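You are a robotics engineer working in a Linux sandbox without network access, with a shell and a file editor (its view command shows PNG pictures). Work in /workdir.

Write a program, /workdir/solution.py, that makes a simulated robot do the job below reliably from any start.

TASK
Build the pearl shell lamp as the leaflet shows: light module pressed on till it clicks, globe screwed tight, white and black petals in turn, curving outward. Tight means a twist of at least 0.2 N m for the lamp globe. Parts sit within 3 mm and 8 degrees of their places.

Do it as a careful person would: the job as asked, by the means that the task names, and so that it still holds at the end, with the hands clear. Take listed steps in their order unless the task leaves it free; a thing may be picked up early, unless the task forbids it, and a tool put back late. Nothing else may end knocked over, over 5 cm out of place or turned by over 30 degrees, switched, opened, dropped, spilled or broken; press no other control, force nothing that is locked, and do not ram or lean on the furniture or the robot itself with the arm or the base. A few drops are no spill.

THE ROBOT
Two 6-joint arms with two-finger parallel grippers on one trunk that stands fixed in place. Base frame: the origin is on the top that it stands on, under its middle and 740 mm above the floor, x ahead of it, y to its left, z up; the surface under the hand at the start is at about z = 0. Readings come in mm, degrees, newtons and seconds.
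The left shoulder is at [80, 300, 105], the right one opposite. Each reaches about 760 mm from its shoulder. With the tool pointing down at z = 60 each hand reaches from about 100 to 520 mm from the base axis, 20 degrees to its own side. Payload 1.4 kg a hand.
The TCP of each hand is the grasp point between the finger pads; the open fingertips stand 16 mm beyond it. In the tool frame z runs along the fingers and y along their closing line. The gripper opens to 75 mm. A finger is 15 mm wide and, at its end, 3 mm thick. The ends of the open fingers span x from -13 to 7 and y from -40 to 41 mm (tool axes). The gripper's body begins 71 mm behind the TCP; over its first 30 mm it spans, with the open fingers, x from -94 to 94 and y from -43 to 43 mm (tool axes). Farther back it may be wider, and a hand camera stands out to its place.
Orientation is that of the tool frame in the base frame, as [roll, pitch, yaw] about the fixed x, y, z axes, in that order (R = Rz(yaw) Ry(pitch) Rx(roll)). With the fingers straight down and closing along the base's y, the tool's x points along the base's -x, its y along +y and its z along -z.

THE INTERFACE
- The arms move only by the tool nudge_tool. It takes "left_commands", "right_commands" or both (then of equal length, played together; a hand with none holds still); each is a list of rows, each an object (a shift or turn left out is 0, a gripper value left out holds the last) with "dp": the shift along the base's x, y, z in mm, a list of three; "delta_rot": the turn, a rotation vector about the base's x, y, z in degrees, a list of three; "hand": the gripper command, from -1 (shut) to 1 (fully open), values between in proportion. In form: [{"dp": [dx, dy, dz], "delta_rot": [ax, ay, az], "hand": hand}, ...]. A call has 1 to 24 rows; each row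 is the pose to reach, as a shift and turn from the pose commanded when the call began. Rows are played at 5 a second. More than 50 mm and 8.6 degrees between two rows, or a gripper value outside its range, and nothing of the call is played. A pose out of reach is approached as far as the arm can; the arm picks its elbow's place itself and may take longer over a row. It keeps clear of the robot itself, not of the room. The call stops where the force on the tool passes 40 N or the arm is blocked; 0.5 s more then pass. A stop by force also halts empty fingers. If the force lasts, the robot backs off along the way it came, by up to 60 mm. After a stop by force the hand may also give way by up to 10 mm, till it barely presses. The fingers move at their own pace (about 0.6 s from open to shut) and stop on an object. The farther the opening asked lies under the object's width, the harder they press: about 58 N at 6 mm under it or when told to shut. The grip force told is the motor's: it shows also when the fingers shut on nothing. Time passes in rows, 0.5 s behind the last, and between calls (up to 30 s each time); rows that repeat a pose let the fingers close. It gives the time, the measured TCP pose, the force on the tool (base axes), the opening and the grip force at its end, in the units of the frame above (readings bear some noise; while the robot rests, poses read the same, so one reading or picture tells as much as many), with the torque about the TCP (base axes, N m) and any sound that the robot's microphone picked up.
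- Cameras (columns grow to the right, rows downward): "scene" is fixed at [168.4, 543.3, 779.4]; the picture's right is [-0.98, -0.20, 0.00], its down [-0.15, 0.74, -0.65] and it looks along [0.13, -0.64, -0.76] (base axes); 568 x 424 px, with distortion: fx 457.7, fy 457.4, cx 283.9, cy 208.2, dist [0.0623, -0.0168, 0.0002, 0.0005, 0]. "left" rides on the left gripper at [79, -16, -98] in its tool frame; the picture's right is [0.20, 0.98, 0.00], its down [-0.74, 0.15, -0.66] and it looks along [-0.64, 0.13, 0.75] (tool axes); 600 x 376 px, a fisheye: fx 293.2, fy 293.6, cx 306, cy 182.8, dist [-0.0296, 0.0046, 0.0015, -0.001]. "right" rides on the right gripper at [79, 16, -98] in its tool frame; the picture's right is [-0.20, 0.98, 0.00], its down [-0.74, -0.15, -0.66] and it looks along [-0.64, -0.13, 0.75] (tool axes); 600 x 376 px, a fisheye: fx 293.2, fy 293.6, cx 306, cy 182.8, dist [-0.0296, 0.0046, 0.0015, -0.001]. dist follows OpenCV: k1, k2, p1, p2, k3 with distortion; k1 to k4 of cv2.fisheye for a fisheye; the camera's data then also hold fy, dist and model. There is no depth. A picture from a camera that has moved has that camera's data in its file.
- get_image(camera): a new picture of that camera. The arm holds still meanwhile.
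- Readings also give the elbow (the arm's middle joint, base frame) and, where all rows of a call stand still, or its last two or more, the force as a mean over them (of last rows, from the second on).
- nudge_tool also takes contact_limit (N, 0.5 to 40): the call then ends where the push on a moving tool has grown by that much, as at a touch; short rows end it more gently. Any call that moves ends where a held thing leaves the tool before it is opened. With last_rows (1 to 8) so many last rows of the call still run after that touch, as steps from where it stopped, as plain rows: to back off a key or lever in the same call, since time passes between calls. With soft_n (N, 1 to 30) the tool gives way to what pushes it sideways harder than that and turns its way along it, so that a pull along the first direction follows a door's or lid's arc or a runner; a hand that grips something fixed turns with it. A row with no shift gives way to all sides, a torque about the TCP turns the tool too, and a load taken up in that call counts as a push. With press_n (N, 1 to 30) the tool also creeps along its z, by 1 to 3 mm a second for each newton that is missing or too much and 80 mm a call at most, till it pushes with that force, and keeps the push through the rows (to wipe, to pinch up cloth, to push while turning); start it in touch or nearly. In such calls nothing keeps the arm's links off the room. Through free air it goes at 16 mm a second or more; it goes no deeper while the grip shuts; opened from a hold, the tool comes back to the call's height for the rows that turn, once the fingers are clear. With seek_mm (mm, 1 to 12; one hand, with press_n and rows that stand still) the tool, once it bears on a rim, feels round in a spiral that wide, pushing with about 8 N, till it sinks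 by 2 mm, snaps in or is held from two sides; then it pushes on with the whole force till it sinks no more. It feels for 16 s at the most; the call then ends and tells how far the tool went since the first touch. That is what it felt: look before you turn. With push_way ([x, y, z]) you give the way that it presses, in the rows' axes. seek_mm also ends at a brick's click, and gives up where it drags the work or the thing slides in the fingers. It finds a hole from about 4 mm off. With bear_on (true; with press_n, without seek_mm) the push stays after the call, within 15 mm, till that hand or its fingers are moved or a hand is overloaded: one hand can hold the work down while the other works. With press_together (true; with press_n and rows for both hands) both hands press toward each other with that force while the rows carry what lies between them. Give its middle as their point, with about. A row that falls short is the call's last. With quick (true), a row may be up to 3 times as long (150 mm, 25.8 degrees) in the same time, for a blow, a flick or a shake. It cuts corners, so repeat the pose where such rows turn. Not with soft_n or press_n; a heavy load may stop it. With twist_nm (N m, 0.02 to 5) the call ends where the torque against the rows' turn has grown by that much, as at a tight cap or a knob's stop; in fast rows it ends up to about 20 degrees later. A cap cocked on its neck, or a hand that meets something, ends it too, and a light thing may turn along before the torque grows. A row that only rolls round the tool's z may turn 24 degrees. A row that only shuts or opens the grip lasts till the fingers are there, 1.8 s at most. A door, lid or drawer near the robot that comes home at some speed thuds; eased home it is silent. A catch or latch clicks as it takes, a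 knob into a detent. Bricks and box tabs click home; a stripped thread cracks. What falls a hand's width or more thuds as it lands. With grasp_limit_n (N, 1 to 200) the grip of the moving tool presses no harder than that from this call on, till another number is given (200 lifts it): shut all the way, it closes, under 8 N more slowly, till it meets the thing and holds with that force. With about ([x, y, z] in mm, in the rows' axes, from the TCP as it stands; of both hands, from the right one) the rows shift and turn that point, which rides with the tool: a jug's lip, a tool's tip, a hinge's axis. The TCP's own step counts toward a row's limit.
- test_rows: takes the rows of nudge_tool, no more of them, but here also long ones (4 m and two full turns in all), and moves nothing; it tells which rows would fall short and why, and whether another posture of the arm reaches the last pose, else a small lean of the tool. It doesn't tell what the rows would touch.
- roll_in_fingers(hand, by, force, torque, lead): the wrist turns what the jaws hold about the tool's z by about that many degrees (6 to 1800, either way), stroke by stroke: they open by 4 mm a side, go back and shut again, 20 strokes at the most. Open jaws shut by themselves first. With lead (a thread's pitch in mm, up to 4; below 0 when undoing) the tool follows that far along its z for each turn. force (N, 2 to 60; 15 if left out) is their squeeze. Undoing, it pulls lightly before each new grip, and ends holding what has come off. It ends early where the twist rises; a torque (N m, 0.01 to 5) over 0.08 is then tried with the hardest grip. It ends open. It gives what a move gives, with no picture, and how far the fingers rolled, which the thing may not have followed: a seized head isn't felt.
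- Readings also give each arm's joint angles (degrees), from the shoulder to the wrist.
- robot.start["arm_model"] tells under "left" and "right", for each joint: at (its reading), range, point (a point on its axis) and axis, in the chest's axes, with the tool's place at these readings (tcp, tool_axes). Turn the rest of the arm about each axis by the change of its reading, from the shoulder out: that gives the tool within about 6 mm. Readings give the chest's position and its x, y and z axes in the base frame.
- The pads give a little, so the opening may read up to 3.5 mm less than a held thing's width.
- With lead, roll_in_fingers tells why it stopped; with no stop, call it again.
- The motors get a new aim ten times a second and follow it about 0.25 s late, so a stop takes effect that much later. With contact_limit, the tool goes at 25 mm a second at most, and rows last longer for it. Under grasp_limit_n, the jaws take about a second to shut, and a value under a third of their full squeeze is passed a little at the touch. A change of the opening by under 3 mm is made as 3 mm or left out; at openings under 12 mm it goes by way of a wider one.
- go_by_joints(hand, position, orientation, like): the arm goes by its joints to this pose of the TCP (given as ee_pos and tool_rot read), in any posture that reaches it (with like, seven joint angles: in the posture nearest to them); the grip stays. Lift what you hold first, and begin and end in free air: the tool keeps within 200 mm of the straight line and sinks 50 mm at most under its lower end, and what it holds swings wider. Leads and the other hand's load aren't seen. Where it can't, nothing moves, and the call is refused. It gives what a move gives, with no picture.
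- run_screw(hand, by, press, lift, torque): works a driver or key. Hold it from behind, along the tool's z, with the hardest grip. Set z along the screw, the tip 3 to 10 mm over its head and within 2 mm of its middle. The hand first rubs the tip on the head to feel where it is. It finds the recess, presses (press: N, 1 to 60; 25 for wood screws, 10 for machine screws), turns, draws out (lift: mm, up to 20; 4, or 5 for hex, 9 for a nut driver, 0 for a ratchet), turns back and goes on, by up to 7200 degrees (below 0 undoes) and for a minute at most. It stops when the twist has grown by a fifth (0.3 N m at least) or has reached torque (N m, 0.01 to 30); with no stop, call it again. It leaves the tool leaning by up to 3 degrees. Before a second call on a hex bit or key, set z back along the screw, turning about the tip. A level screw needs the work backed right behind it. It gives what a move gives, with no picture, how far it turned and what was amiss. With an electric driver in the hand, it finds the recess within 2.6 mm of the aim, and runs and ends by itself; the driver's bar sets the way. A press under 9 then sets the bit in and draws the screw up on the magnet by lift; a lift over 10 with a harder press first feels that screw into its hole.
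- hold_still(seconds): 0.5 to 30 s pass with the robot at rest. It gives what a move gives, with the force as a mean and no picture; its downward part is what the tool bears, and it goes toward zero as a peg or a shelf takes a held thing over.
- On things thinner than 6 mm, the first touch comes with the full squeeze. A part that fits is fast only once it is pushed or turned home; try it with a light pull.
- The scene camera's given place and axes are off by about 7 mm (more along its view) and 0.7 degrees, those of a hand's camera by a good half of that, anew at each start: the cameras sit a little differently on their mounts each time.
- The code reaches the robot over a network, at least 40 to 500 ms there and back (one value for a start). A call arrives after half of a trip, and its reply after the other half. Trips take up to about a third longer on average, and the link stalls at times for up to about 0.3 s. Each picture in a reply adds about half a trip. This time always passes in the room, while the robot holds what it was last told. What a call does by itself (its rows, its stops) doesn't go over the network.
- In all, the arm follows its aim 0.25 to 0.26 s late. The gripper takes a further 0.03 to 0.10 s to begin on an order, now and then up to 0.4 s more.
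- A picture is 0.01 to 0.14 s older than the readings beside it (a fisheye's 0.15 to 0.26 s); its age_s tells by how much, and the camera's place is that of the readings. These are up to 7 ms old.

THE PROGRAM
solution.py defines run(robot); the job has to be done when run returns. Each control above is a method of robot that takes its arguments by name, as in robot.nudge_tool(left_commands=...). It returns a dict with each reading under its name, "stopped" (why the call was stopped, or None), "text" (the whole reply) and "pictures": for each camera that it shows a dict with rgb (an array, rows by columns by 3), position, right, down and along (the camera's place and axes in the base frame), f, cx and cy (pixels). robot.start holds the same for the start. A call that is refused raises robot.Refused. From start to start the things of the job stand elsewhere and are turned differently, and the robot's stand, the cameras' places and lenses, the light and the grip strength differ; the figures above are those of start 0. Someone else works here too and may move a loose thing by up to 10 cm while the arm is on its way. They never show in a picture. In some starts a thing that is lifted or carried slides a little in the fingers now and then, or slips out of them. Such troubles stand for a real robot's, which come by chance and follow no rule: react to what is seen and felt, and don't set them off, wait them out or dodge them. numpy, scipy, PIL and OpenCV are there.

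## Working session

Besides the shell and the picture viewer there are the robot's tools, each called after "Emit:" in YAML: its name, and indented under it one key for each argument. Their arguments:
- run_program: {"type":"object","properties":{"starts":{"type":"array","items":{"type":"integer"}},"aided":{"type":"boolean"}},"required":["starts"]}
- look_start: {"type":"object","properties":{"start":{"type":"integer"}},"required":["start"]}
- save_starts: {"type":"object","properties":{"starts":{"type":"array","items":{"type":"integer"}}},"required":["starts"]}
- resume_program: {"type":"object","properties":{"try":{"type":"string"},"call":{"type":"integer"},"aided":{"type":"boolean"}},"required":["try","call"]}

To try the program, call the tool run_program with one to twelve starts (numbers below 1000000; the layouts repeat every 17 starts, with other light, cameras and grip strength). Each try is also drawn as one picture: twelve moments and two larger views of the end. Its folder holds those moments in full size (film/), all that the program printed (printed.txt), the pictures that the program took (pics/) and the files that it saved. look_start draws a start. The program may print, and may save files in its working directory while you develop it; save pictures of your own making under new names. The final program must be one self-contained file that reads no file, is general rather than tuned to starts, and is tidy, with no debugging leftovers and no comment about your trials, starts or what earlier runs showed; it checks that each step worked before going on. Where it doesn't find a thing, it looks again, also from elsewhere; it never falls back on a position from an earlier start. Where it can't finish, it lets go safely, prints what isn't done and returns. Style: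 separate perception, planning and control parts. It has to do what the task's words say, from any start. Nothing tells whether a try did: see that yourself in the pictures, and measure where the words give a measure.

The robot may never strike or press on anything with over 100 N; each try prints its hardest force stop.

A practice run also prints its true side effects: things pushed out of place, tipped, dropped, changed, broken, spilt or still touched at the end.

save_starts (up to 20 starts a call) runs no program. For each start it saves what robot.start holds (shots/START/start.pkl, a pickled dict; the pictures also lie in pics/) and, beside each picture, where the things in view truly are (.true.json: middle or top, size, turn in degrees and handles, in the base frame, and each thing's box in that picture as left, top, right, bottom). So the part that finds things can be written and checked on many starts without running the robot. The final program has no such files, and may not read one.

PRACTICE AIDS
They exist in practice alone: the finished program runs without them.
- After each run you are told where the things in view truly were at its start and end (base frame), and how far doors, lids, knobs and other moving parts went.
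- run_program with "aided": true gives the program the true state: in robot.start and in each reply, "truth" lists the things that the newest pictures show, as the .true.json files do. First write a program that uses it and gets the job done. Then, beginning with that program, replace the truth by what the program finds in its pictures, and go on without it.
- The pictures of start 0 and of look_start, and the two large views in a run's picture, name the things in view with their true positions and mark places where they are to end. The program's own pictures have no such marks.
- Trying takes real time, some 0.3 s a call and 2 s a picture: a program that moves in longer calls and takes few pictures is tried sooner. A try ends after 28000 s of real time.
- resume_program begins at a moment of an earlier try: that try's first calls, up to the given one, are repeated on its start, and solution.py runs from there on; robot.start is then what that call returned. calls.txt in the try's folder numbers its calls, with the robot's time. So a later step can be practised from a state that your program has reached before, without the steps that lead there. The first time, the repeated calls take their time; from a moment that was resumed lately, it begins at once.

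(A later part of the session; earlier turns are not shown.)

```bash
cd /workdir && ls -la . src dev && cat solution.py && cat build.sh && wc -l src/*.py
```

```text
.:
total 56
drwxr-xr-x   9 agent agent  4096 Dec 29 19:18 .
drwxr-xr-x  22 root  root   4096 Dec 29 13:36 ..
-rwxr-xr-x   1 agent agent    57 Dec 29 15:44 build.sh
drwxr-xr-x   4 agent agent  4096 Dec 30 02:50 dev
drwxr-xr-x   2 agent agent  4096 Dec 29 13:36 pics
drwxr-xr-x 140 agent agent  4096 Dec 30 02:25 runs
drwxr-xr-x  19 agent agent  4096 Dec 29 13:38 shots
-rw-r--r--   1 agent agent   167 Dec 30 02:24 solution.py
drwxr-xr-x   2 agent agent  4096 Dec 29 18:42 src
drwxr-xr-x   3 agent agent  4096 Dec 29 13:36 start0
drwxr-xr-x   2 agent agent  4096 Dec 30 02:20 view

dev:
total 8920
drwxr-xr-x 4 agent agent    4096 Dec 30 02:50 .
drwxr-xr-x 9 agent agent    4096 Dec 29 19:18 ..
drwxr-xr-x 2 agent agent    4096 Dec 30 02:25 __pycache__
-rw-r--r-- 1 agent agent    1235 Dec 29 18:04 anch.py
-rw-r--r-- 1 agent agent    2967 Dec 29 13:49 cal.py
-rw-r--r-- 1 agent agent    3269 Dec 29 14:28 cal2.py
-rw-r--r-- 1 agent agent     965 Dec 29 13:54 cal3.py
-rw-r--r-- 1 agent agent     419 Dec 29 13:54 cal4.py
-rw-r--r-- 1 agent agent    2681 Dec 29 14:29 cal5.py
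-rw-r--r-- 1 agent agent    1111 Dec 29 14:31 cal_30.pkl
-rw-r--r-- 1 agent agent    1111 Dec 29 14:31 cal_49.pkl
-rw-r--r-- 1 agent agent    2875 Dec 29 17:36 collect.py
-rw-r--r-- 1 agent agent    1695 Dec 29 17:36 cover.py
-rw-r--r-- 1 agent agent     681 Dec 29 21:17 crop.py
-rw-r--r-- 1 agent agent    1868 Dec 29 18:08 dims.py
-rw-r--r-- 1 agent agent    1225 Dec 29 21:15 dots.py
-rw-r--r-- 1 agent agent    1471 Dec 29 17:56 ds.py
-rw-r--r-- 1 agent agent    2174 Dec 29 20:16 ev.py
-rw-r--r-- 1 agent agent    1994 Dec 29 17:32 exp_insert.py
-rw-r--r-- 1 agent agent    1196 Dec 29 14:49 feas.py
-rw-r--r-- 1 agent agent    4433 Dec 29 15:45 fing.py
-rw-r--r-- 1 agent agent    1300 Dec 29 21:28 fol.py
-rw-r--r-- 1 agent agent    1359 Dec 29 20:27 globe.py
-rw-r--r-- 1 agent agent    1526 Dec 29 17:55 gmm.py
-rw-r--r-- 1 agent agent    3441 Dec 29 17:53 harvest.py
-rw-r--r-- 1 agent agent     785 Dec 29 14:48 hull.py
-rw-r--r-- 1 agent agent    3446 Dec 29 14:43 hullplan.pkl
-rw-r--r-- 1 agent agent    1000 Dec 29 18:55 jlog.py
-rw-r--r-- 1 agent agent     855 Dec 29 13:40 kin.py
-rw-r--r-- 1 agent agent  130495 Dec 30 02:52 lamp.py
-rw-r--r-- 1 agent agent    1612 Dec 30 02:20 lampfit.py
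-rw-r--r-- 1 agent agent     791 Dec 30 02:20 lampfit2.py
-rw-r--r-- 1 agent agent     933 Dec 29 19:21 led.py
-rw-r--r-- 1 agent agent   12429 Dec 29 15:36 lib.py
-rw-r--r-- 1 agent agent    1020 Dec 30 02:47 md.py
-rw-r--r-- 1 agent agent     493 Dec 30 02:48 md2.py
-rw-r--r-- 1 agent agent    1063 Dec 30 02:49 md3.py
-rw-r--r-- 1 agent agent     609 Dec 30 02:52 md4.py
-rw-r--r-- 1 agent agent     727 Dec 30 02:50 md5.py
-rw-r--r-- 1 agent agent 3555608 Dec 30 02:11 meet.pkl
-rw-r--r-- 1 agent agent    2587 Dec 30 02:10 meet.py
-rw-r--r-- 1 agent agent     717 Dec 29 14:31 mkcal.py
-rw-r--r-- 1 agent agent     556 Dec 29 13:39 mont.py
-rwxr-xr-x 1 agent agent     446 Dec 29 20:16 o.sh
-rw-r--r-- 1 agent agent     712 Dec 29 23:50 oor.py
-rw-r--r-- 1 agent agent    1621 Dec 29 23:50 oor2.py
-rw-r--r-- 1 agent agent    1565 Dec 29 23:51 oor3.py
-rw-r--r-- 1 agent agent     544 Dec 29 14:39 petal.npy
-rw-r--r-- 1 agent agent    2620 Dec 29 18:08 petdim.py
-rw-r--r-- 1 agent agent    3634 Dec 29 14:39 petfit.py
-rw-r--r-- 1 agent agent     823 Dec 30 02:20 pl.py
-rw-r--r-- 1 agent agent    1460 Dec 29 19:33 plan1.py
-rw-r--r-- 1 agent agent     614 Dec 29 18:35 plan2.py
-rw-r--r-- 1 agent agent     709 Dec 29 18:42 plan3.py
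-rw-r--r-- 1 agent agent    1051 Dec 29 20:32 plan4.py
-rw-r--r-- 1 agent agent    1639 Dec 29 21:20 plan5.py
-rw-r--r-- 1 agent agent    1713 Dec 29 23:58 plan6.py
-rw-r--r-- 1 agent agent    1287 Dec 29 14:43 planhull.py
-rw-r--r-- 1 agent agent     505 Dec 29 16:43 play.py
-rw-r--r-- 1 agent agent    2606 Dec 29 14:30 prof.py
-rw-r--r-- 1 agent agent     743 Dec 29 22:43 r48.py
-rw-r--r-- 1 agent agent    1115 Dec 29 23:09 r49.py
-rw-r--r-- 1 agent agent    1630 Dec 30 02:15 r53.py
-rw-r--r-- 1 agent agent    1103 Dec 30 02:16 r53b.py
-rw-r--r-- 1 agent agent    1952 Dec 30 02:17 r53c.py
-rw-r--r-- 1 agent agent    1339 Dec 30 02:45 rz.py
-rw-r--r-- 1 agent agent 4931995 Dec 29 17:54 samples.pkl
-rw-r--r-- 1 agent agent    1191 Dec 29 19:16 selfc.py
-rw-r--r-- 1 agent agent    1167 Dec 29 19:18 selfc2.py
-rw-r--r-- 1 agent agent    1183 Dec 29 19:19 selfc3.py
-rw-r--r-- 1 agent agent     728 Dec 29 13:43 sheet.py
-rw-r--r-- 1 agent agent    1491 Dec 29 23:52 slots.py
-rw-r--r-- 1 agent agent     675 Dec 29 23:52 slots2.py
-rw-r--r-- 1 agent agent     566 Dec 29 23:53 slots3.py
-rw-r--r-- 1 agent agent    1833 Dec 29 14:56 stiff.py
-rw-r--r-- 1 agent agent     208 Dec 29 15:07 stiff2.py
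-rw-r--r-- 1 agent agent     897 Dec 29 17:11 stiff3.py
-rw-r--r-- 1 agent agent     544 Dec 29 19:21 sub.py
-rw-r--r-- 1 agent agent     371 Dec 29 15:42 t1.py
-rw-r--r-- 1 agent agent    1000 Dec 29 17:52 t2.py
-rw-r--r-- 1 agent agent     653 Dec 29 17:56 t3.py
-rw-r--r-- 1 agent agent    2637 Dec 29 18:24 t4.py
-rw-r--r-- 1 agent agent     877 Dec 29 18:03 t5.py
-rw-r--r-- 1 agent agent     729 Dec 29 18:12 t6.py
-rw-r--r-- 1 agent agent     812 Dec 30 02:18 tru.py
-rw-r--r-- 1 agent agent    1748 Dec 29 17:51 truecal.py
-rw-r--r-- 1 agent agent  121399 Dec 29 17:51 truecams.pkl
drwxr-xr-x 2 agent agent    4096 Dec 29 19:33 worlds
-rw-r--r-- 1 agent agent    1140 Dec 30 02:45 wp.py
-rw-r--r-- 1 agent agent   10496 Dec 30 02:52 wrap.py
-rw-r--r-- 1 agent agent    3001 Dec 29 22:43 x48.py
-rw-r--r-- 1 agent agent    2033 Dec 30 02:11 x53.py

src:
total 148
drwxr-xr-x 2 agent agent  4096 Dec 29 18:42 .
drwxr-xr-x 9 agent agent  4096 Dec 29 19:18 ..
-rw-r--r-- 1 agent agent  5544 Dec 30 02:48 10_geometry.py
-rw-r--r-- 1 agent agent  7234 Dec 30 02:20 15_shapes.py
-rw-r--r-- 1 agent agent 20349 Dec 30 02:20 20_vision.py
-rw-r--r-- 1 agent agent 21871 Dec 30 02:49 25_world.py
-rw-r--r-- 1 agent agent  9851 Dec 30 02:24 30_room.py
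-rw-r--r-- 1 agent agent 27891 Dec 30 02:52 35_routes.py
-rw-r--r-- 1 agent agent 13243 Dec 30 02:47 40_control.py
-rw-r--r-- 1 agent agent 24512 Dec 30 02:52 50_job.py
import sys,os; sys.path.insert(0,'/workdir/dev'); import wrap
n=int(os.getcwd().split('start')[-1]); run=wrap.make(limit=420,prepare=lambda j:wrap.petals_only(j,n%2))
#!/bin/bash
cat /workdir/src/*.py > /workdir/dev/lamp.py
   141 src/10_geometry.py
   136 src/15_shapes.py
   379 src/20_vision.py
   434 src/25_world.py
   188 src/30_room.py
   514 src/35_routes.py
   291 src/40_control.py
   521 src/50_job.py
  2604 total
```

```bash
cd /workdir && cat dev/wrap.py && cat dev/o.sh && cat dev/pl.py
```

```text
"""dev harness: traces the job, stores checkpoints and views; solution.py = 'from wrap import *'"""
import sys,pickle,time,contextlib,traceback,os,re,glob,copy,json
sys.path.insert(0,'/workdir/dev')
import lamp
from lamp import *
NAME={'lamp base':'base','lamp battery':'battery','light module':'module','lamp globe':'globe','white shell petal':'white petal','black shell petal':'black petal'}
class Log:
    def __init__(s,robot,n=0): s.r=robot; s.start=robot.start; s.Refused=robot.Refused; s.n=n; s.log=[]; s.t=0; s.last=robot.start; s.pic=0; s.truth=robot.start.get('truth',[])
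    def __getattr__(s,name):
        f=getattr(s.r,name)
        def g(**k):
            r=f(**k); s.n+=1; s.t=r.get('time_s',s.t); s.truth=r.get('truth') or s.truth
            lite={a:b for a,b in r.items() if a not in('pictures',)}
            if name=='get_image':
                s.pic+=1; p=r['pictures'][k['camera']]; lite['pic']={a:b for a,b in p.items() if a!='rgb'}; os.makedirs('v',exist_ok=True); cv2.imwrite(f'v/{s.n}.png',p['rgb'][...,::-1]); s.lastpic=s.n
            else: s.last=r
            if r.get('heard'): print(f'   [{s.n}] heard',r['heard'])
            s.log.append((s.n,name,k,lite)); return r
        return g
R=None; EV=[]
def f1(x): return np.array2string(np.asarray(x,float),precision=1,suppress_small=True,max_line_width=200).replace('  ',' ').replace('  ',' ')
def near(kind,p):
    T=[t for t in R.truth if NAME.get(t['name'])==kind]
    if not T: return None
    t=min(T,key=lambda t:norm(np.array(t['centre'])-p)); return t
def cen(kind,pose): return apply(pose,[0,13.5,49] if is_petal(kind) else [0,0,{'base':31,'battery':20,'module':12,'globe':39}[kind]])
def tr(kind,pose):
    c=cen(kind,pose); t=near(kind,c)
    return '' if t is None else f"truth {t['centre']} tilt {t['tilt']} err {f1(c-t['centre'])} dtilt {angle_between(pose[:3,2],UP)-t['tilt']:.1f}"
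def hook(owner,name,after=None,before=None):
    f=getattr(owner,name)
    def g(*a,**k):
        c=before(*a,**k) if before else None
        r=f(*a,**k)
        if after: after(r,c,*a,**k)
        return r
    setattr(owner,name,g)
def say(*a): print(f'[{R.n} {R.t:.0f}s]',*a,flush=True)
def strip(job):
    j=copy.copy(job); j.__dict__.pop("stages",None); j.hands={h:copy.copy(x) for h,x in job.hands.items()}
    for x in j.hands.values(): x.robot=None
    return j
Camera.__getstate__=lambda s:{**s.__dict__,'grid':None,'field':None}
def _set(s,d): s.__dict__.update(d); s.grid=s.rays(np.stack(np.meshgrid(np.arange(600),np.arange(376)),-1)).astype(np.float32); s.field=((s.grid[...,2]>.56)&(np.arange(376)<290)[:,None]).astype(np.uint8)*255
Camera.__setstate__=_set
LAST=[]
def install():
    def ck(job,action):
        os.makedirs('ck',exist_ok=True); pickle.dump(strip(job),open(f'ck/{R.n}.pkl','wb'))
        if R.n>LIMIT[0] or STOP[0](job): raise SystemExit
    hook(Job,'advance',before=ck)
    def exc(j,f):
        if not isinstance(sys.exc_info()[1],Trouble): print('BUG',traceback.format_exc()[-900:])
    hook(Job,'recover',before=exc)
    hook(Job,'survey',after=lambda r,c,j:say('survey: base',f1(j.world.base.pose[:2,3]),'missing',j.world.missing()))
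    hook(Job,'search',before=lambda j,k:say('search',k,f1(j.last_seen)),after=lambda r,c,j,k:say('  found',f1(j.world.things[-1].middle),'ev %.2f'%j.world.things[-1].evidence,tr(k,j.world.things[-1].pose)))
    hook(Job,'turn_base',before=lambda j,a:say('base turn',a,'yaw %.1f'%heading(j.world.base.pose[:,0])),after=lambda r,c,j,a:say('  yaw now %.1f'%heading(j.world.base.pose[:,0])))
    hook(Job,'pick',before=lambda j,t,s:say('PICK',t.kind,s.side,f'cost {s.cost:.1f} w {s.grasp.width} open {s.grasp.opening} gc {s.grasp.cost:.1f} at',f1(t.middle),'down',f1(angle_between(s.tool[:3,2],-UP))))
    hook(Job,'hand_over',before=lambda j,h,s:say('PASS',f'cost {s.cost:.1f}',f1(s.pose[:3,3])))
    hook(Job,'lay',before=lambda j,s:say('LAY',s.side,f'cost {s.cost:.1f}',f1(s.pose[:3,3])))
    hook(Job,'fit',before=lambda j,s:say('FIT',s.side,f'cost {s.cost:.1f}',f1(s.pose[:3,3]),'down',f1(angle_between(s.tool[:3,2],-UP))))
    hook(Job,'press_module',before=lambda j:say('PRESS'),after=lambda r,c,j:say('  clicked',j.clicked))
    hook(Job,'screw_globe',before=lambda j:say('SCREW'),after=lambda r,c,j:say('  tight',j.tight))
    hook(Job,'take',before=lambda j,h,k,g,p:say('  take',tr(k,p)),after=lambda r,c,j,h,k,g,p:say('  gap',h.gap,'slip',f1(unscrew(r.pose@g.tool))))
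    hook(World,'sight_lamp',after=lambda r,c,w,v:say('  lamp',r is not None,'slots',LAST[-1].marks,'seen %.2f m %.2f'%(LAST[-1].seen,LAST[-1].match),tr('base',r) if r is not None else ''))
    hook(World,'sight_fitted',after=lambda r,c,w,v,t:say('  fitted',t.kind,r is not None and f1(unscrew(r)),'seen %.2f m %.2f'%(LAST[-1].seen,LAST[-1].match),tr(t.kind,t.pose)))
    hook(lamp,'vantage',after=lambda r,c,room,tool,*a:say('  vantage',f1(difference(r,tool)[:3])) if norm(difference(r,tool))>1 else 0)
    def sg(r,c,view,shape,expected,doubt,others=(),wobble=None):
        LAST.append(r); del LAST[:-9]
    hook(lamp,'sight',after=sg)
    def rf0(l,view,camera,*a): LAST.clear(); return copy.copy(l)
    def rf(r,c,l,view,camera,others=(),wobble=(.3,.1)):
        b=max(LAST,key=lambda f:f.quality); EV.append(dict(k='load',n=R.lastpic,before=c,after=copy.copy(l),camera=camera,others=others,wobble=wobble,side=view.arm.side,gap=view.gap))
        say('  load','own' if not others else 'other',r,len(LAST),'seen %.2f q %.2f'%(b.seen,b.quality),'step',f1(unscrew(inv(c.pose)@l.pose)),'sd',f1(np.sqrt(np.diag(l.doubt))),tr(l.kind,view.pose@inv(camera)@l.pose))
    hook(Load,'refine',after=rf,before=rf0)
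    def ws(r,c,w,view,thing,doubt,**k):
        if R.n>45: EV.append(dict(k='thing',n=getattr(view,'n',0),kind=thing.kind,before=inv(view.pose)@thing.pose,after=r.pose,doubt=doubt,side=view.arm.side,gap=view.gap,seen=r.seen,match=r.match,slots=r.marks))
    hook(World,'sight',after=ws)
    hook(Hand,'picture',after=lambda r,c,h:setattr(r,'n',R.n))
    def ins0(hand,load,mouth,entry,*a):
        P=[]; g=hand.glide
        def gl(*a,**k): g(*a,**k); P.append((inv(mouth)@hand.tool@load.pose)[:3,3])
        hand.glide=gl; return P
    def ins(r,P,hand,*a): del hand.glide; say('  insert',f1(r),' '.join(f1(p) for p in P),R.last[hand.side+'_ft_force'])
    hook(lamp,'turn_stroke',after=lambda r,c,h,s,f,split=1:say('  stroke',len(s),'tilt %.0f'%angle_between(s[0][:3,2],-UP),f1(r),'twist',[x[3].get(h.side+'_moment') for x in R.log[-4:] if 'twist_nm' in x[2]],[x[3].get('stopped') for x in R.log[-4:] if 'twist_nm' in x[2]]))
    hook(lamp,'insert',after=ins,before=ins0)
    hook(Job,'fit_petal',before=lambda j,s:(say('FITP',s.side,f'cost {s.cost:.1f}',f1(s.pose[:3,3]),'az %.0f'%heading(s.pose[:,1]),'down',f1(angle_between(s.tool[:3,2],-UP))),G.update(step=s,toured=False,mouth=s.pose@shift(z=14),hand=j.hands[s.side])))
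    hook(lamp,'watch_posts',after=lambda r,c,*a:G.update(posts=r))
    def fo(r,c,l,view,camera,others):
        b=max(LAST,key=lambda f:f.quality); h=G['hand']; M=inv(G['mouth'])@h.tool; d=(M@camera)[:3,3]
        EV.append(dict(k='load',n=view.n,before=c,after=copy.copy(l),camera=camera,others=others,side=view.arm.side,gap=view.gap,M=M,follow=True,tag=G.get('tag')))
        eye='%.0f/%.0f/%.0f'%(wrapped(heading(d)-90),90-angle_between(d,UP),norm(d)); new=norm(d-G.get('d',0))>5; G['d']=d; i1=lambda x:','.join('%.0f'%v for v in x); d1=lambda x:','.join('%.1f'%v for v in x)
        say('' if r else 'MISS','m%.0f'%(100*b.match),'h%d'%len(LAST) if len(LAST)>1 else '','eye '+eye+' s%.2f'%b.seen if new else '',G.pop('cmd',''),'at',d1((M@l.pose)[:3,3]),'r',i1(unscrew(M@l.pose)[3:]),'st',d1(((M@l.pose)-(M@c.pose))[:3,3]),'Fz %.0f'%R.last[h.side+'_ft_force'][2],'err'+tr(l.kind,h.tool@l.pose).split('err')[-1] if new else '')
    hook(Load,'follow',after=fo,before=lambda l,*a:(LAST.clear(),copy.copy(l))[1])
    def gl0(h,tool,pace=15.,hold=3,push=None):
        w=G.get('watch')
        if w is not None and h is w.holder: G['cmd']='go '+','.join('%.1f'%v for v in (inv(w.mouth)@tool@w.held.pose)[:3,3])
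    hook(Hand,'glide',before=gl0)
    hook(Watch,'touched',before=lambda w,h:w.mouth[2,3],after=lambda r,c,w,h:(G.update(mouth=w.mouth),say('  raise %.1f of %.1f'%(h+w.mouth[2,3]-c,h))))
    hook(lamp,'plant',before=lambda h,w,e:G.update(watch=w),after=lambda r,c,*a:(say('  planted',f1(r)),G.pop('watch')))
G={}
LIMIT=[10**9]; STOP=[lambda job:False]
def make(resume=None,limit=10**9,stop=None,prepare=None):
    LIMIT[0]=limit
    if stop: STOP[0]=stop
    def run(robot):
        global R
        R=Log(robot); install(); job=None; t0=time.process_time()
        with open('out.txt','w') as f, contextlib.redirect_stdout(f):
            try:
                if resume:
                    job=pickle.load(open(f'/workdir/runs/{resume[0]}/ck/{resume[1]}.pkl','rb')); R.n=resume[1]
                    for h in job.hands.values(): h.robot=R; h.__dict__.pop('glide',None)
                else: job=Job(R)
                G['job']=job
                if prepare: prepare(job)
                job.run()
            except SystemExit: say('stopped by harness')
            except BaseException: traceback.print_exc(file=f)
            finally:
                say('END cpu %.0f'%(time.process_time()-t0)); pickle.dump(dict(log=R.log,ev=EV,arms=job.world.arms),open('log.pkl','wb'))
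        L=open('out.txt').read().splitlines(); print(sum('Trying' in l for l in L),'troubles;',' | '.join(L[-2:])[-200:])
    return run
def petals_only(job,skip_white=False):
    job.survey(); W=job.world; b=W.base.pose
    for k,z in(('battery',40),('module',62),('globe',44)): W.things.append(Thing(k,b@shift(z=z),seat=shift(z=z)))
    job.heard.append('snap'); job.tight=True; job.base_turns=6
    if skip_white:
        st=job.stages; job.stages=lambda:[s for s in st() if 'white' not in s[0]]
def drops(job,kinds,height=110,tilt=25):
    """provokes one drop for each of these kinds after the pick"""
    todo=list(kinds); f=Job.carry_on
    def g(j,side,load):
        if load.kind not in todo: return f(j,side,load)
        todo.remove(load.kind); h=j.hands[side]
        for t in (tilt,-tilt,0):
            goal=shift(z=height-h.tool[2,3])@h.tool@turn('y',t)
            if joint_margin(h.arm.joints_for(goal))>3: j.reach(side,goal); break
        h.open(OPEN); h.rest(8); h.picture(); t=near(load.kind,h.tool[:3,3]); say('DROP',load.kind,f1(h.tool[:3,3]),t and (t['centre'],t['tilt']))
        raise Trouble('dropped')
    Job.carry_on=g
#!/bin/bash
# o.sh run [from-call] [n lines] [width]
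grep -v "^   \[" /workdir/runs/$1*/out.txt | sed -E "s/\{'name': 'lamp globe', 'centre': (\[[^]]*\]).*'yaw': ([-0-9.]*).*/\1 \2/; s/ sd \[[^]]*\]//; s/; the commanded pose is now the measured one//; s/truth \[[^]]*\] //" | awk -v f=${2:-0} '/^\[[0-9]+ /{n=substr($1,2)+0} n>=f' | cut -c1-${4:-260} | awk '{k=substr($0,index($0,"]")+1); if(k!=p1 && k!=p2) print; p2=p1; p1=k}' | head -${3:-60}
"""pl.py NNN [fail]: one line per planting attempt"""
import sys,glob,re
for d in sorted(glob.glob(f'/workdir/runs/{sys.argv[1]}*')):
    cur=[]; head=''; eyes=[]; ok=bad=0
    for l in open(d+'/out.txt'):
        if 'FITP' in l: head=re.sub(r'\[(\d+) \d+s\] FITP (.)\w+ cost \S+ \[.*\] az \S+ down (\d+).*',r'\1 \2 dn\3',l.strip()); cur=[]; eyes=[]
        m=re.search(r'eye (\S+)',l)
        if m: eyes.append(m.group(1))
        m=re.search(r' go (\S+) at (\S+) r .*Fz (-?\d+)',l)
        if m and float(m.group(1).split(',')[2])<5: cur.append(m.group(2)+'F'+m.group(3))
        if 'planted' in l:
            dep=float(l.split()[-1]); ok+=dep>10; bad+=dep<=10
            if dep<=10 or len(sys.argv)<3: print(d[-3:],head,' '.join(eyes),'|',' '.join(cur),'=>',dep)
            cur=[]
    print(d[-3:],'ok',ok,'bad',bad)
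```

```bash
cd /workdir && cat src/40_control.py
```

```text
# ======================================================================================
# CONTROL: moving a hand, and the skills built on that
# ======================================================================================

ROWS_PER_CALL, ROW_SHIFT, ROW_TURN = 24, 40.0, 7.4
FRICTION = np.array([0.04, 0.14, 0.03, 0.38, 0.38, 0.38])  # how far each joint trails its aim
STIFFNESS = np.array([350.0, 350, 350, 18, 14, 12])  # of the joints, in N m per radian
HARDEST_GRIP = 200
CAUGHT = 5.0  # the depth at which a round part can no longer miss its seat
PROBE = 11.0  # how far outside its slot a petal first touches the base
TWIST = 0.3  # in N m beyond the twist of the free thread


class Trouble(Exception):
    """A step has not gone as planned."""


class Stopped(Trouble):
    """A move has ended early."""


class Hand:
    """One arm with its gripper and its camera. Tool poses are true ones; joint angles are readings."""

    def __init__(self, robot, arm, heard):
        self.robot, self.arm, self.side = robot, arm, arm.side
        self.read(robot.start)
        self.aim, self.bias, self.opening, self.heard = self.joints, np.zeros(6), OPEN, heard

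    def read(self, reply):
        self.joints = inverse_kinematics(self.arm.sign, read_pose(reply, self.side))
        self.gap = reply[self.side + "_finger_gap"]
        self.twist = reply[self.side + "_moment"][2]

    @property
    def tool(self):
        return self.arm.tool(self.joints)

    def poses(self, joints):
        return link_poses(self.arm.sign, joints)[-1]

    def play(self, rows, **options):
        """Runs through rows of joint angles, with more rows between those that lie far apart."""
        if not np.isfinite(rows).all():
            raise Trouble(f"the {self.side} arm is too short for a move")
        filled, rows = [], list(np.clip(rows, JOINT_MIN + 0.5, JOINT_MAX - 0.5))
        for start, end in zip([self.aim, *rows], rows):
            poses = self.poses(np.linspace(start, end, 9))
            steps = difference(poses[1:], poses[:-1])
            count = 8 * max(norm(steps[:, :3], axis=1).max() / ROW_SHIFT, norm(steps[:, 3:], axis=1).max() / ROW_TURN)
            filled += list(np.linspace(start, end, int(count) + 2)[1:])
        for chunk in np.array_split(np.array(filled), -(-len(filled) // ROWS_PER_CALL)):
            commands = [{"dp": step[:3].tolist(), "delta_rot": step[3:].tolist(), "hand": 2 * self.opening / OPEN - 1}
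                        for step in difference(self.poses(chunk), self.poses(self.aim))]
            try:
                reply = self.robot.nudge_tool(**{self.side + "_commands": commands}, **options)
            except self.robot.Refused as refusal:
                raise Trouble(f"a move of the {self.side} arm was refused: {refusal}") from refusal
            self.read(reply)
            self.heard += re.findall("snap|pop|thud|crack", str(reply.get("heard")))
            short = re.search(r"out of reach[^\n;]*", reply["text"])
            if reply["stopped"] or short:
                self.aim = self.joints
                raise Stopped(f"the {self.side} arm stopped: {reply['stopped'] or short.group()}")
            self.aim = chunk[-1]

    def levers(self, joints, point):
        """For each joint, how it moves a point of the tool, in metres per radian."""
        tools = self.arm.tool(joints + np.r_[np.zeros((1, 6)), 0.01 * np.eye(6)])
        points = apply(tools, [apply(inv(tools[0]), point)])[:, 0]
        return (points[1:] - points[0]) / 1000 / np.radians(0.01)

    def deflection(self, joints, point, force):
        """How far the joints have to be aimed beyond their places to push on a point of the tool with a force."""
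        return np.degrees(self.levers(joints, point) @ force / STIFFNESS)

    def give(self, point):
        """By how many millimetres a newton lifts this point of the tool."""
        return 1000 * np.sum(self.levers(self.joints, point)[:, 2] ** 2 / STIFFNESS)

    def glide(self, tool, pace=15.0, hold=3, push=None):
        """Goes straight to a tool pose; push is a point and the force to put on it there."""
        goal = self.arm.joints_for(tool)
        if not joint_margin(goal) > -1:
            raise Trouble(f"the {self.side} arm can't reach its goal")
        start, end = self.poses([self.joints, goal])
        step = difference(end, start)
        count = int(max(norm(step[:3]) / pace, norm(step[3:]) / min(pace, 6))) + 1
        shares = np.minimum(np.arange(1, count + hold + 1) / count, 1)
        rows = inverse_kinematics(self.arm.sign, stepped(start, shares[:, None] * step))
        lead = FRICTION * np.clip((goal - self.joints) / 0.1, -1, 1)
        self.play(rows + lead + self.bias + (self.deflection(goal, *push) if push else 0))

    def settle(self, tool, tries=3):
        """Comes to rest in free air at a pose, and learns how far the arm sags there."""
        for _ in range(tries):
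            self.glide(tool)
            if norm(difference(tool, self.tool) * [1, 1, 0.6, 1.5, 1.5, 1]) < 1.3:
                break
            self.bias = self.bias + 0.4 * (self.arm.joints_for(tool) - self.joints)

    def rest(self, rows, **options):
        with suppress(Stopped):
            self.play([self.aim] * rows, **options)

    def open(self, gap):
        self.opening = float(min(gap, OPEN))
        self.rest(3)

    def shut(self, force):
        """Shuts the fingers and waits till they rest."""
        self.opening = 0.0
        for rows in (5, 2, 2, 2):
            before = self.gap
            self.rest(rows, grasp_limit_n=force)
            if abs(self.gap - before) < 0.3:
                break

    def fingers_in(self, view):
        return [(finger, inv(view.pose) @ self.tool) for finger in finger_shapes(self.gap)]

    def picture(self):
        return View(self.arm, self.robot.get_image(camera=self.side)["pictures"][self.side], self.gap)

    def look(self):
        view = self.picture()
        view.mask_fingers()
        view.even_light()
        return view


def insert(hand, load, mouth, entry):
    """Sets a held part into its seat; mouth is its pose as it begins to enter. Tells how deep it went."""
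    grasp = inv(load.pose)

    def place():
        return (inv(mouth) @ hand.tool @ load.pose)[:3, 3]

    def go(goal, force, share=1.0, pace=2.0):
        pose = entry.pose(mouth, goal, share)
        hand.glide(pose @ grasp, pace, push=(pose[:3, 3], mouth[:3, :3] @ force))

    hand.settle(entry.pose(mouth, entry.landing + 7 * UP) @ grasp)
    go(entry.landing, np.zeros(3))
    way, pull = entry.way, 0.0
    for step in range(10):
        before = place()
        if before[2] < -CAUGHT or way * before[0] > 7 or pull > 3 and before[2] < 2 - CAUGHT:
            break
        go(before + [1.5 * way * (step > 0), 0, -1.5], np.array([way * pull, 0, -1.5]))
        if step > 0 and way * (place() - before)[0] < 1:
            pull = min(pull + 1.2, 4.8)
    go(place() - 3 * UP, -UP, 0)
    stalls = 0
    while place()[2] > 0.7 - entry.depth and stalls < 1 + (place()[2] < -CAUGHT):
        before = place()
        go(before * [1, 1, 0] + max(before[2] - 5, -entry.depth - 1) * UP, -(1 + 2 * stalls) * UP, 0)
        stalls += place()[2] > before[2] - 1
    return -place()[2]


class Watch:
    """One hand's camera following the petal that the other holds. Places are in the frame of the slot's mouth."""

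    def __init__(self, world, watcher, holder, mouth):
        self.world, self.watcher, self.holder, self.mouth = world, watcher, holder, mouth
        load = world.loads[holder.side]
        self.held = replace(load, doubt=load.doubt + covariance([4, 4, 4, 1.5, 1.5, 1.5], inv(load.pose)))
        self.camera = None

    def aim(self, view, lamp):
        """Notes where the camera is, by the lamp's pose in its picture."""
        self.camera = self.world.base.pose @ inv(lamp) @ view.pose

    def look(self, pressed=False, view=None):
        """The place of the petal's foot. A pressing arm bends unseen by its readings, so that look isn't kept."""
        held, holder, world = self.held, self.holder, self.world
        if pressed:
            held = replace(held, doubt=held.doubt + covariance([0.8, 0.8, 1.8, 0.5, 0.5, 0.3], np.eye(4)))
        else:
            held.doubt = held.doubt + covariance([0.5, 0.5, 0.5, 0.3, 0.3, 0.3], shift(z=30))
        others = [(thing.shape, thing.pose) for thing in [world.base] + world.fitted]
        others += [(finger, holder.tool) for finger in finger_shapes(holder.gap)]
        others = [(shape, inv(self.camera) @ pose) for shape, pose in others]
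        seen = held.follow(view or self.watcher.look(), inv(holder.tool) @ self.camera, others)
        if not (held.fills(holder.gap) and (seen or pressed)):
            raise Trouble(f"the {held.kind} can't be seen over its slot")
        return (inv(self.mouth) @ holder.tool @ held.pose)[:3, 3]

    def touched(self, miss):
        """Takes in that the foot was seen so much too low when it touched the base's top."""
        held = self.held
        up = np.r_[(self.holder.tool @ held.pose)[2, :3], 0, 0, 0]
        gain = held.doubt @ up / (up @ held.doubt @ up + 1.5 ** 2)
        held.pose, self.mouth = held.pose @ screw(gain * miss), shift(z=(up @ gain - 1) * miss) @ self.mouth


def plant(hand, watch, entry):
    """Feels a held petal into its slot, with a look after each move. Tells how deep it went.

    The tab's lowest corner first touches the base's top, which shows how far off it is seen. It is then set down
    till it sinks into the slot, hops along that to its end, and is pushed home upright.
    """
    mirror, give = np.array([entry.way, 1, 1]), hand.give(watch.mouth[:3, 3])
    top = -apply(entry.pose(np.eye(4), np.zeros(3)), oblong(-7.5, 7.5, -2, 2, 0))[:, 2].min()

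    def tool(place, share):
        return entry.pose(watch.mouth, mirror * place, share) @ inv(watch.held.pose)

    def hover(place):
        for _ in range(2):
            hand.settle(tool(place, 1), tries=1)
            if norm(mirror * watch.look() - place) < 2.5:
                break

    def push(place, share, force):
        hand.glide(tool(place - force * give * UP, share), 2.5)
        return mirror * watch.look(pressed=True)

    x, y, _ = mirror * entry.landing
    hover([x, PROBE, top + 4])
    for low in (top - 3.5, top - 7.5, top - 11.5):
        place = push([x, PROBE, low], 1, 2)
        if place[2] > low + 1:
            break
    hand.glide(shift(z=6) @ hand.tool, 4, hold=0)
    watch.touched(np.clip(0.9 * (top - place[2]), -4, 4))
    aims = y + np.linspace(-3, 3, 31)
    chances = np.exp(-((aims - y) / 2.1) ** 2)
    for back in (0, 0, 1.5, 0, 2.5):
        aim = aims[chances.argmax()]
        hover([x - back, aim + 0.5, top + 4])
        place = push([x - back, aim, top - 3.5], 1, 2)
        if place[2] < top - 1.6:
            break
        chances *= np.prod([1 - 0.7 * np.exp(-((aims - tried) / 0.7) ** 2) for tried in (aim, place[1])], 0)
    else:
        return 0.0
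    place, lift = push(place + [1, -0.5, -2], SIDE_LEAN, 1.5), -0.3 - 0.6 * give
    for _ in range(6):
        if place[2] < -3.2 or place[0] > 3 or place[2] > 1.2 and place[0] > 0 or lift > 1.5:
            break
        hop = place + [np.clip(4 - place[0], 2.5, 4.5), 0, 0]
        hand.glide(tool(hop + lift * UP, SIDE_LEAN), 6, hold=1)
        before, place = place, push(hop - 1.5 * UP, SIDE_LEAN, 1.5)
        lift += 0.8 * (place[0] < before[0] + 1.2)
    stalls = 0
    for _ in range(7):
        goal = np.maximum(place * [0.6, 0.6, 1] + [2 * (place[2] > -5), 0, -5], -entry.depth - 1)
        before, place = place, push(goal, 0, 2 + 2 * stalls)
        stalls += place[2] > before[2] - 0.7
        if place[2] > -1.5 or place[2] < 2.5 - entry.depth or stalls > (place[2] < -5):
            break
    return -place[2]


def press(hand, tool):
    """Presses down with the fingertips, harder and harder, till something clicks."""
    tip, earlier = apply(tool, -FINGERTIP[:3, 3]), len(hand.heard)
    hand.settle(shift(z=6) @ tool)
    hand.glide(tool, pace=2)
    for force in range(8, 50, 5):
        hand.glide(shift(z=-0.4 * force) @ tool, push=(tip, -force * UP))
        if "snap" in hand.heard[earlier:]:
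            break
    hand.glide(shift(z=10) @ tool, pace=8)


def turn_stroke(hand, stroke, force, split=1):
    """Grips at the first of these tool poses, turns through them, lets go and comes back.

    Gives the share of the stroke that was turned, and whether the twist rose; split slows it by so many times.
    """
    rows = hand.arm.joints_for(shift(z=np.linspace(0, -len(stroke) / 10, len(stroke))) @ stroke) + hand.bias
    hand.glide(stroke[0])
    hand.shut(force)
    held = abs(hand.gap - ROUND_PARTS["globe"][0]) < 5
    try:
        if held:
            hand.play(np.concatenate([np.linspace(a, b, split + 1)[1:] for a, b in zip(rows, rows[1:])]), twist_nm=TWIST)
        resisted = held and -hand.twist > TWIST + 0.1
    except Stopped:
        resisted = True
    reached = norm(rows - hand.joints, axis=1).argmin()
    hand.open(OPEN)
    hand.play(rows[reached::-1])
    if not held:
        raise Trouble("the globe is not between the fingers")
    return reached / (len(rows) - 1), resisted
```

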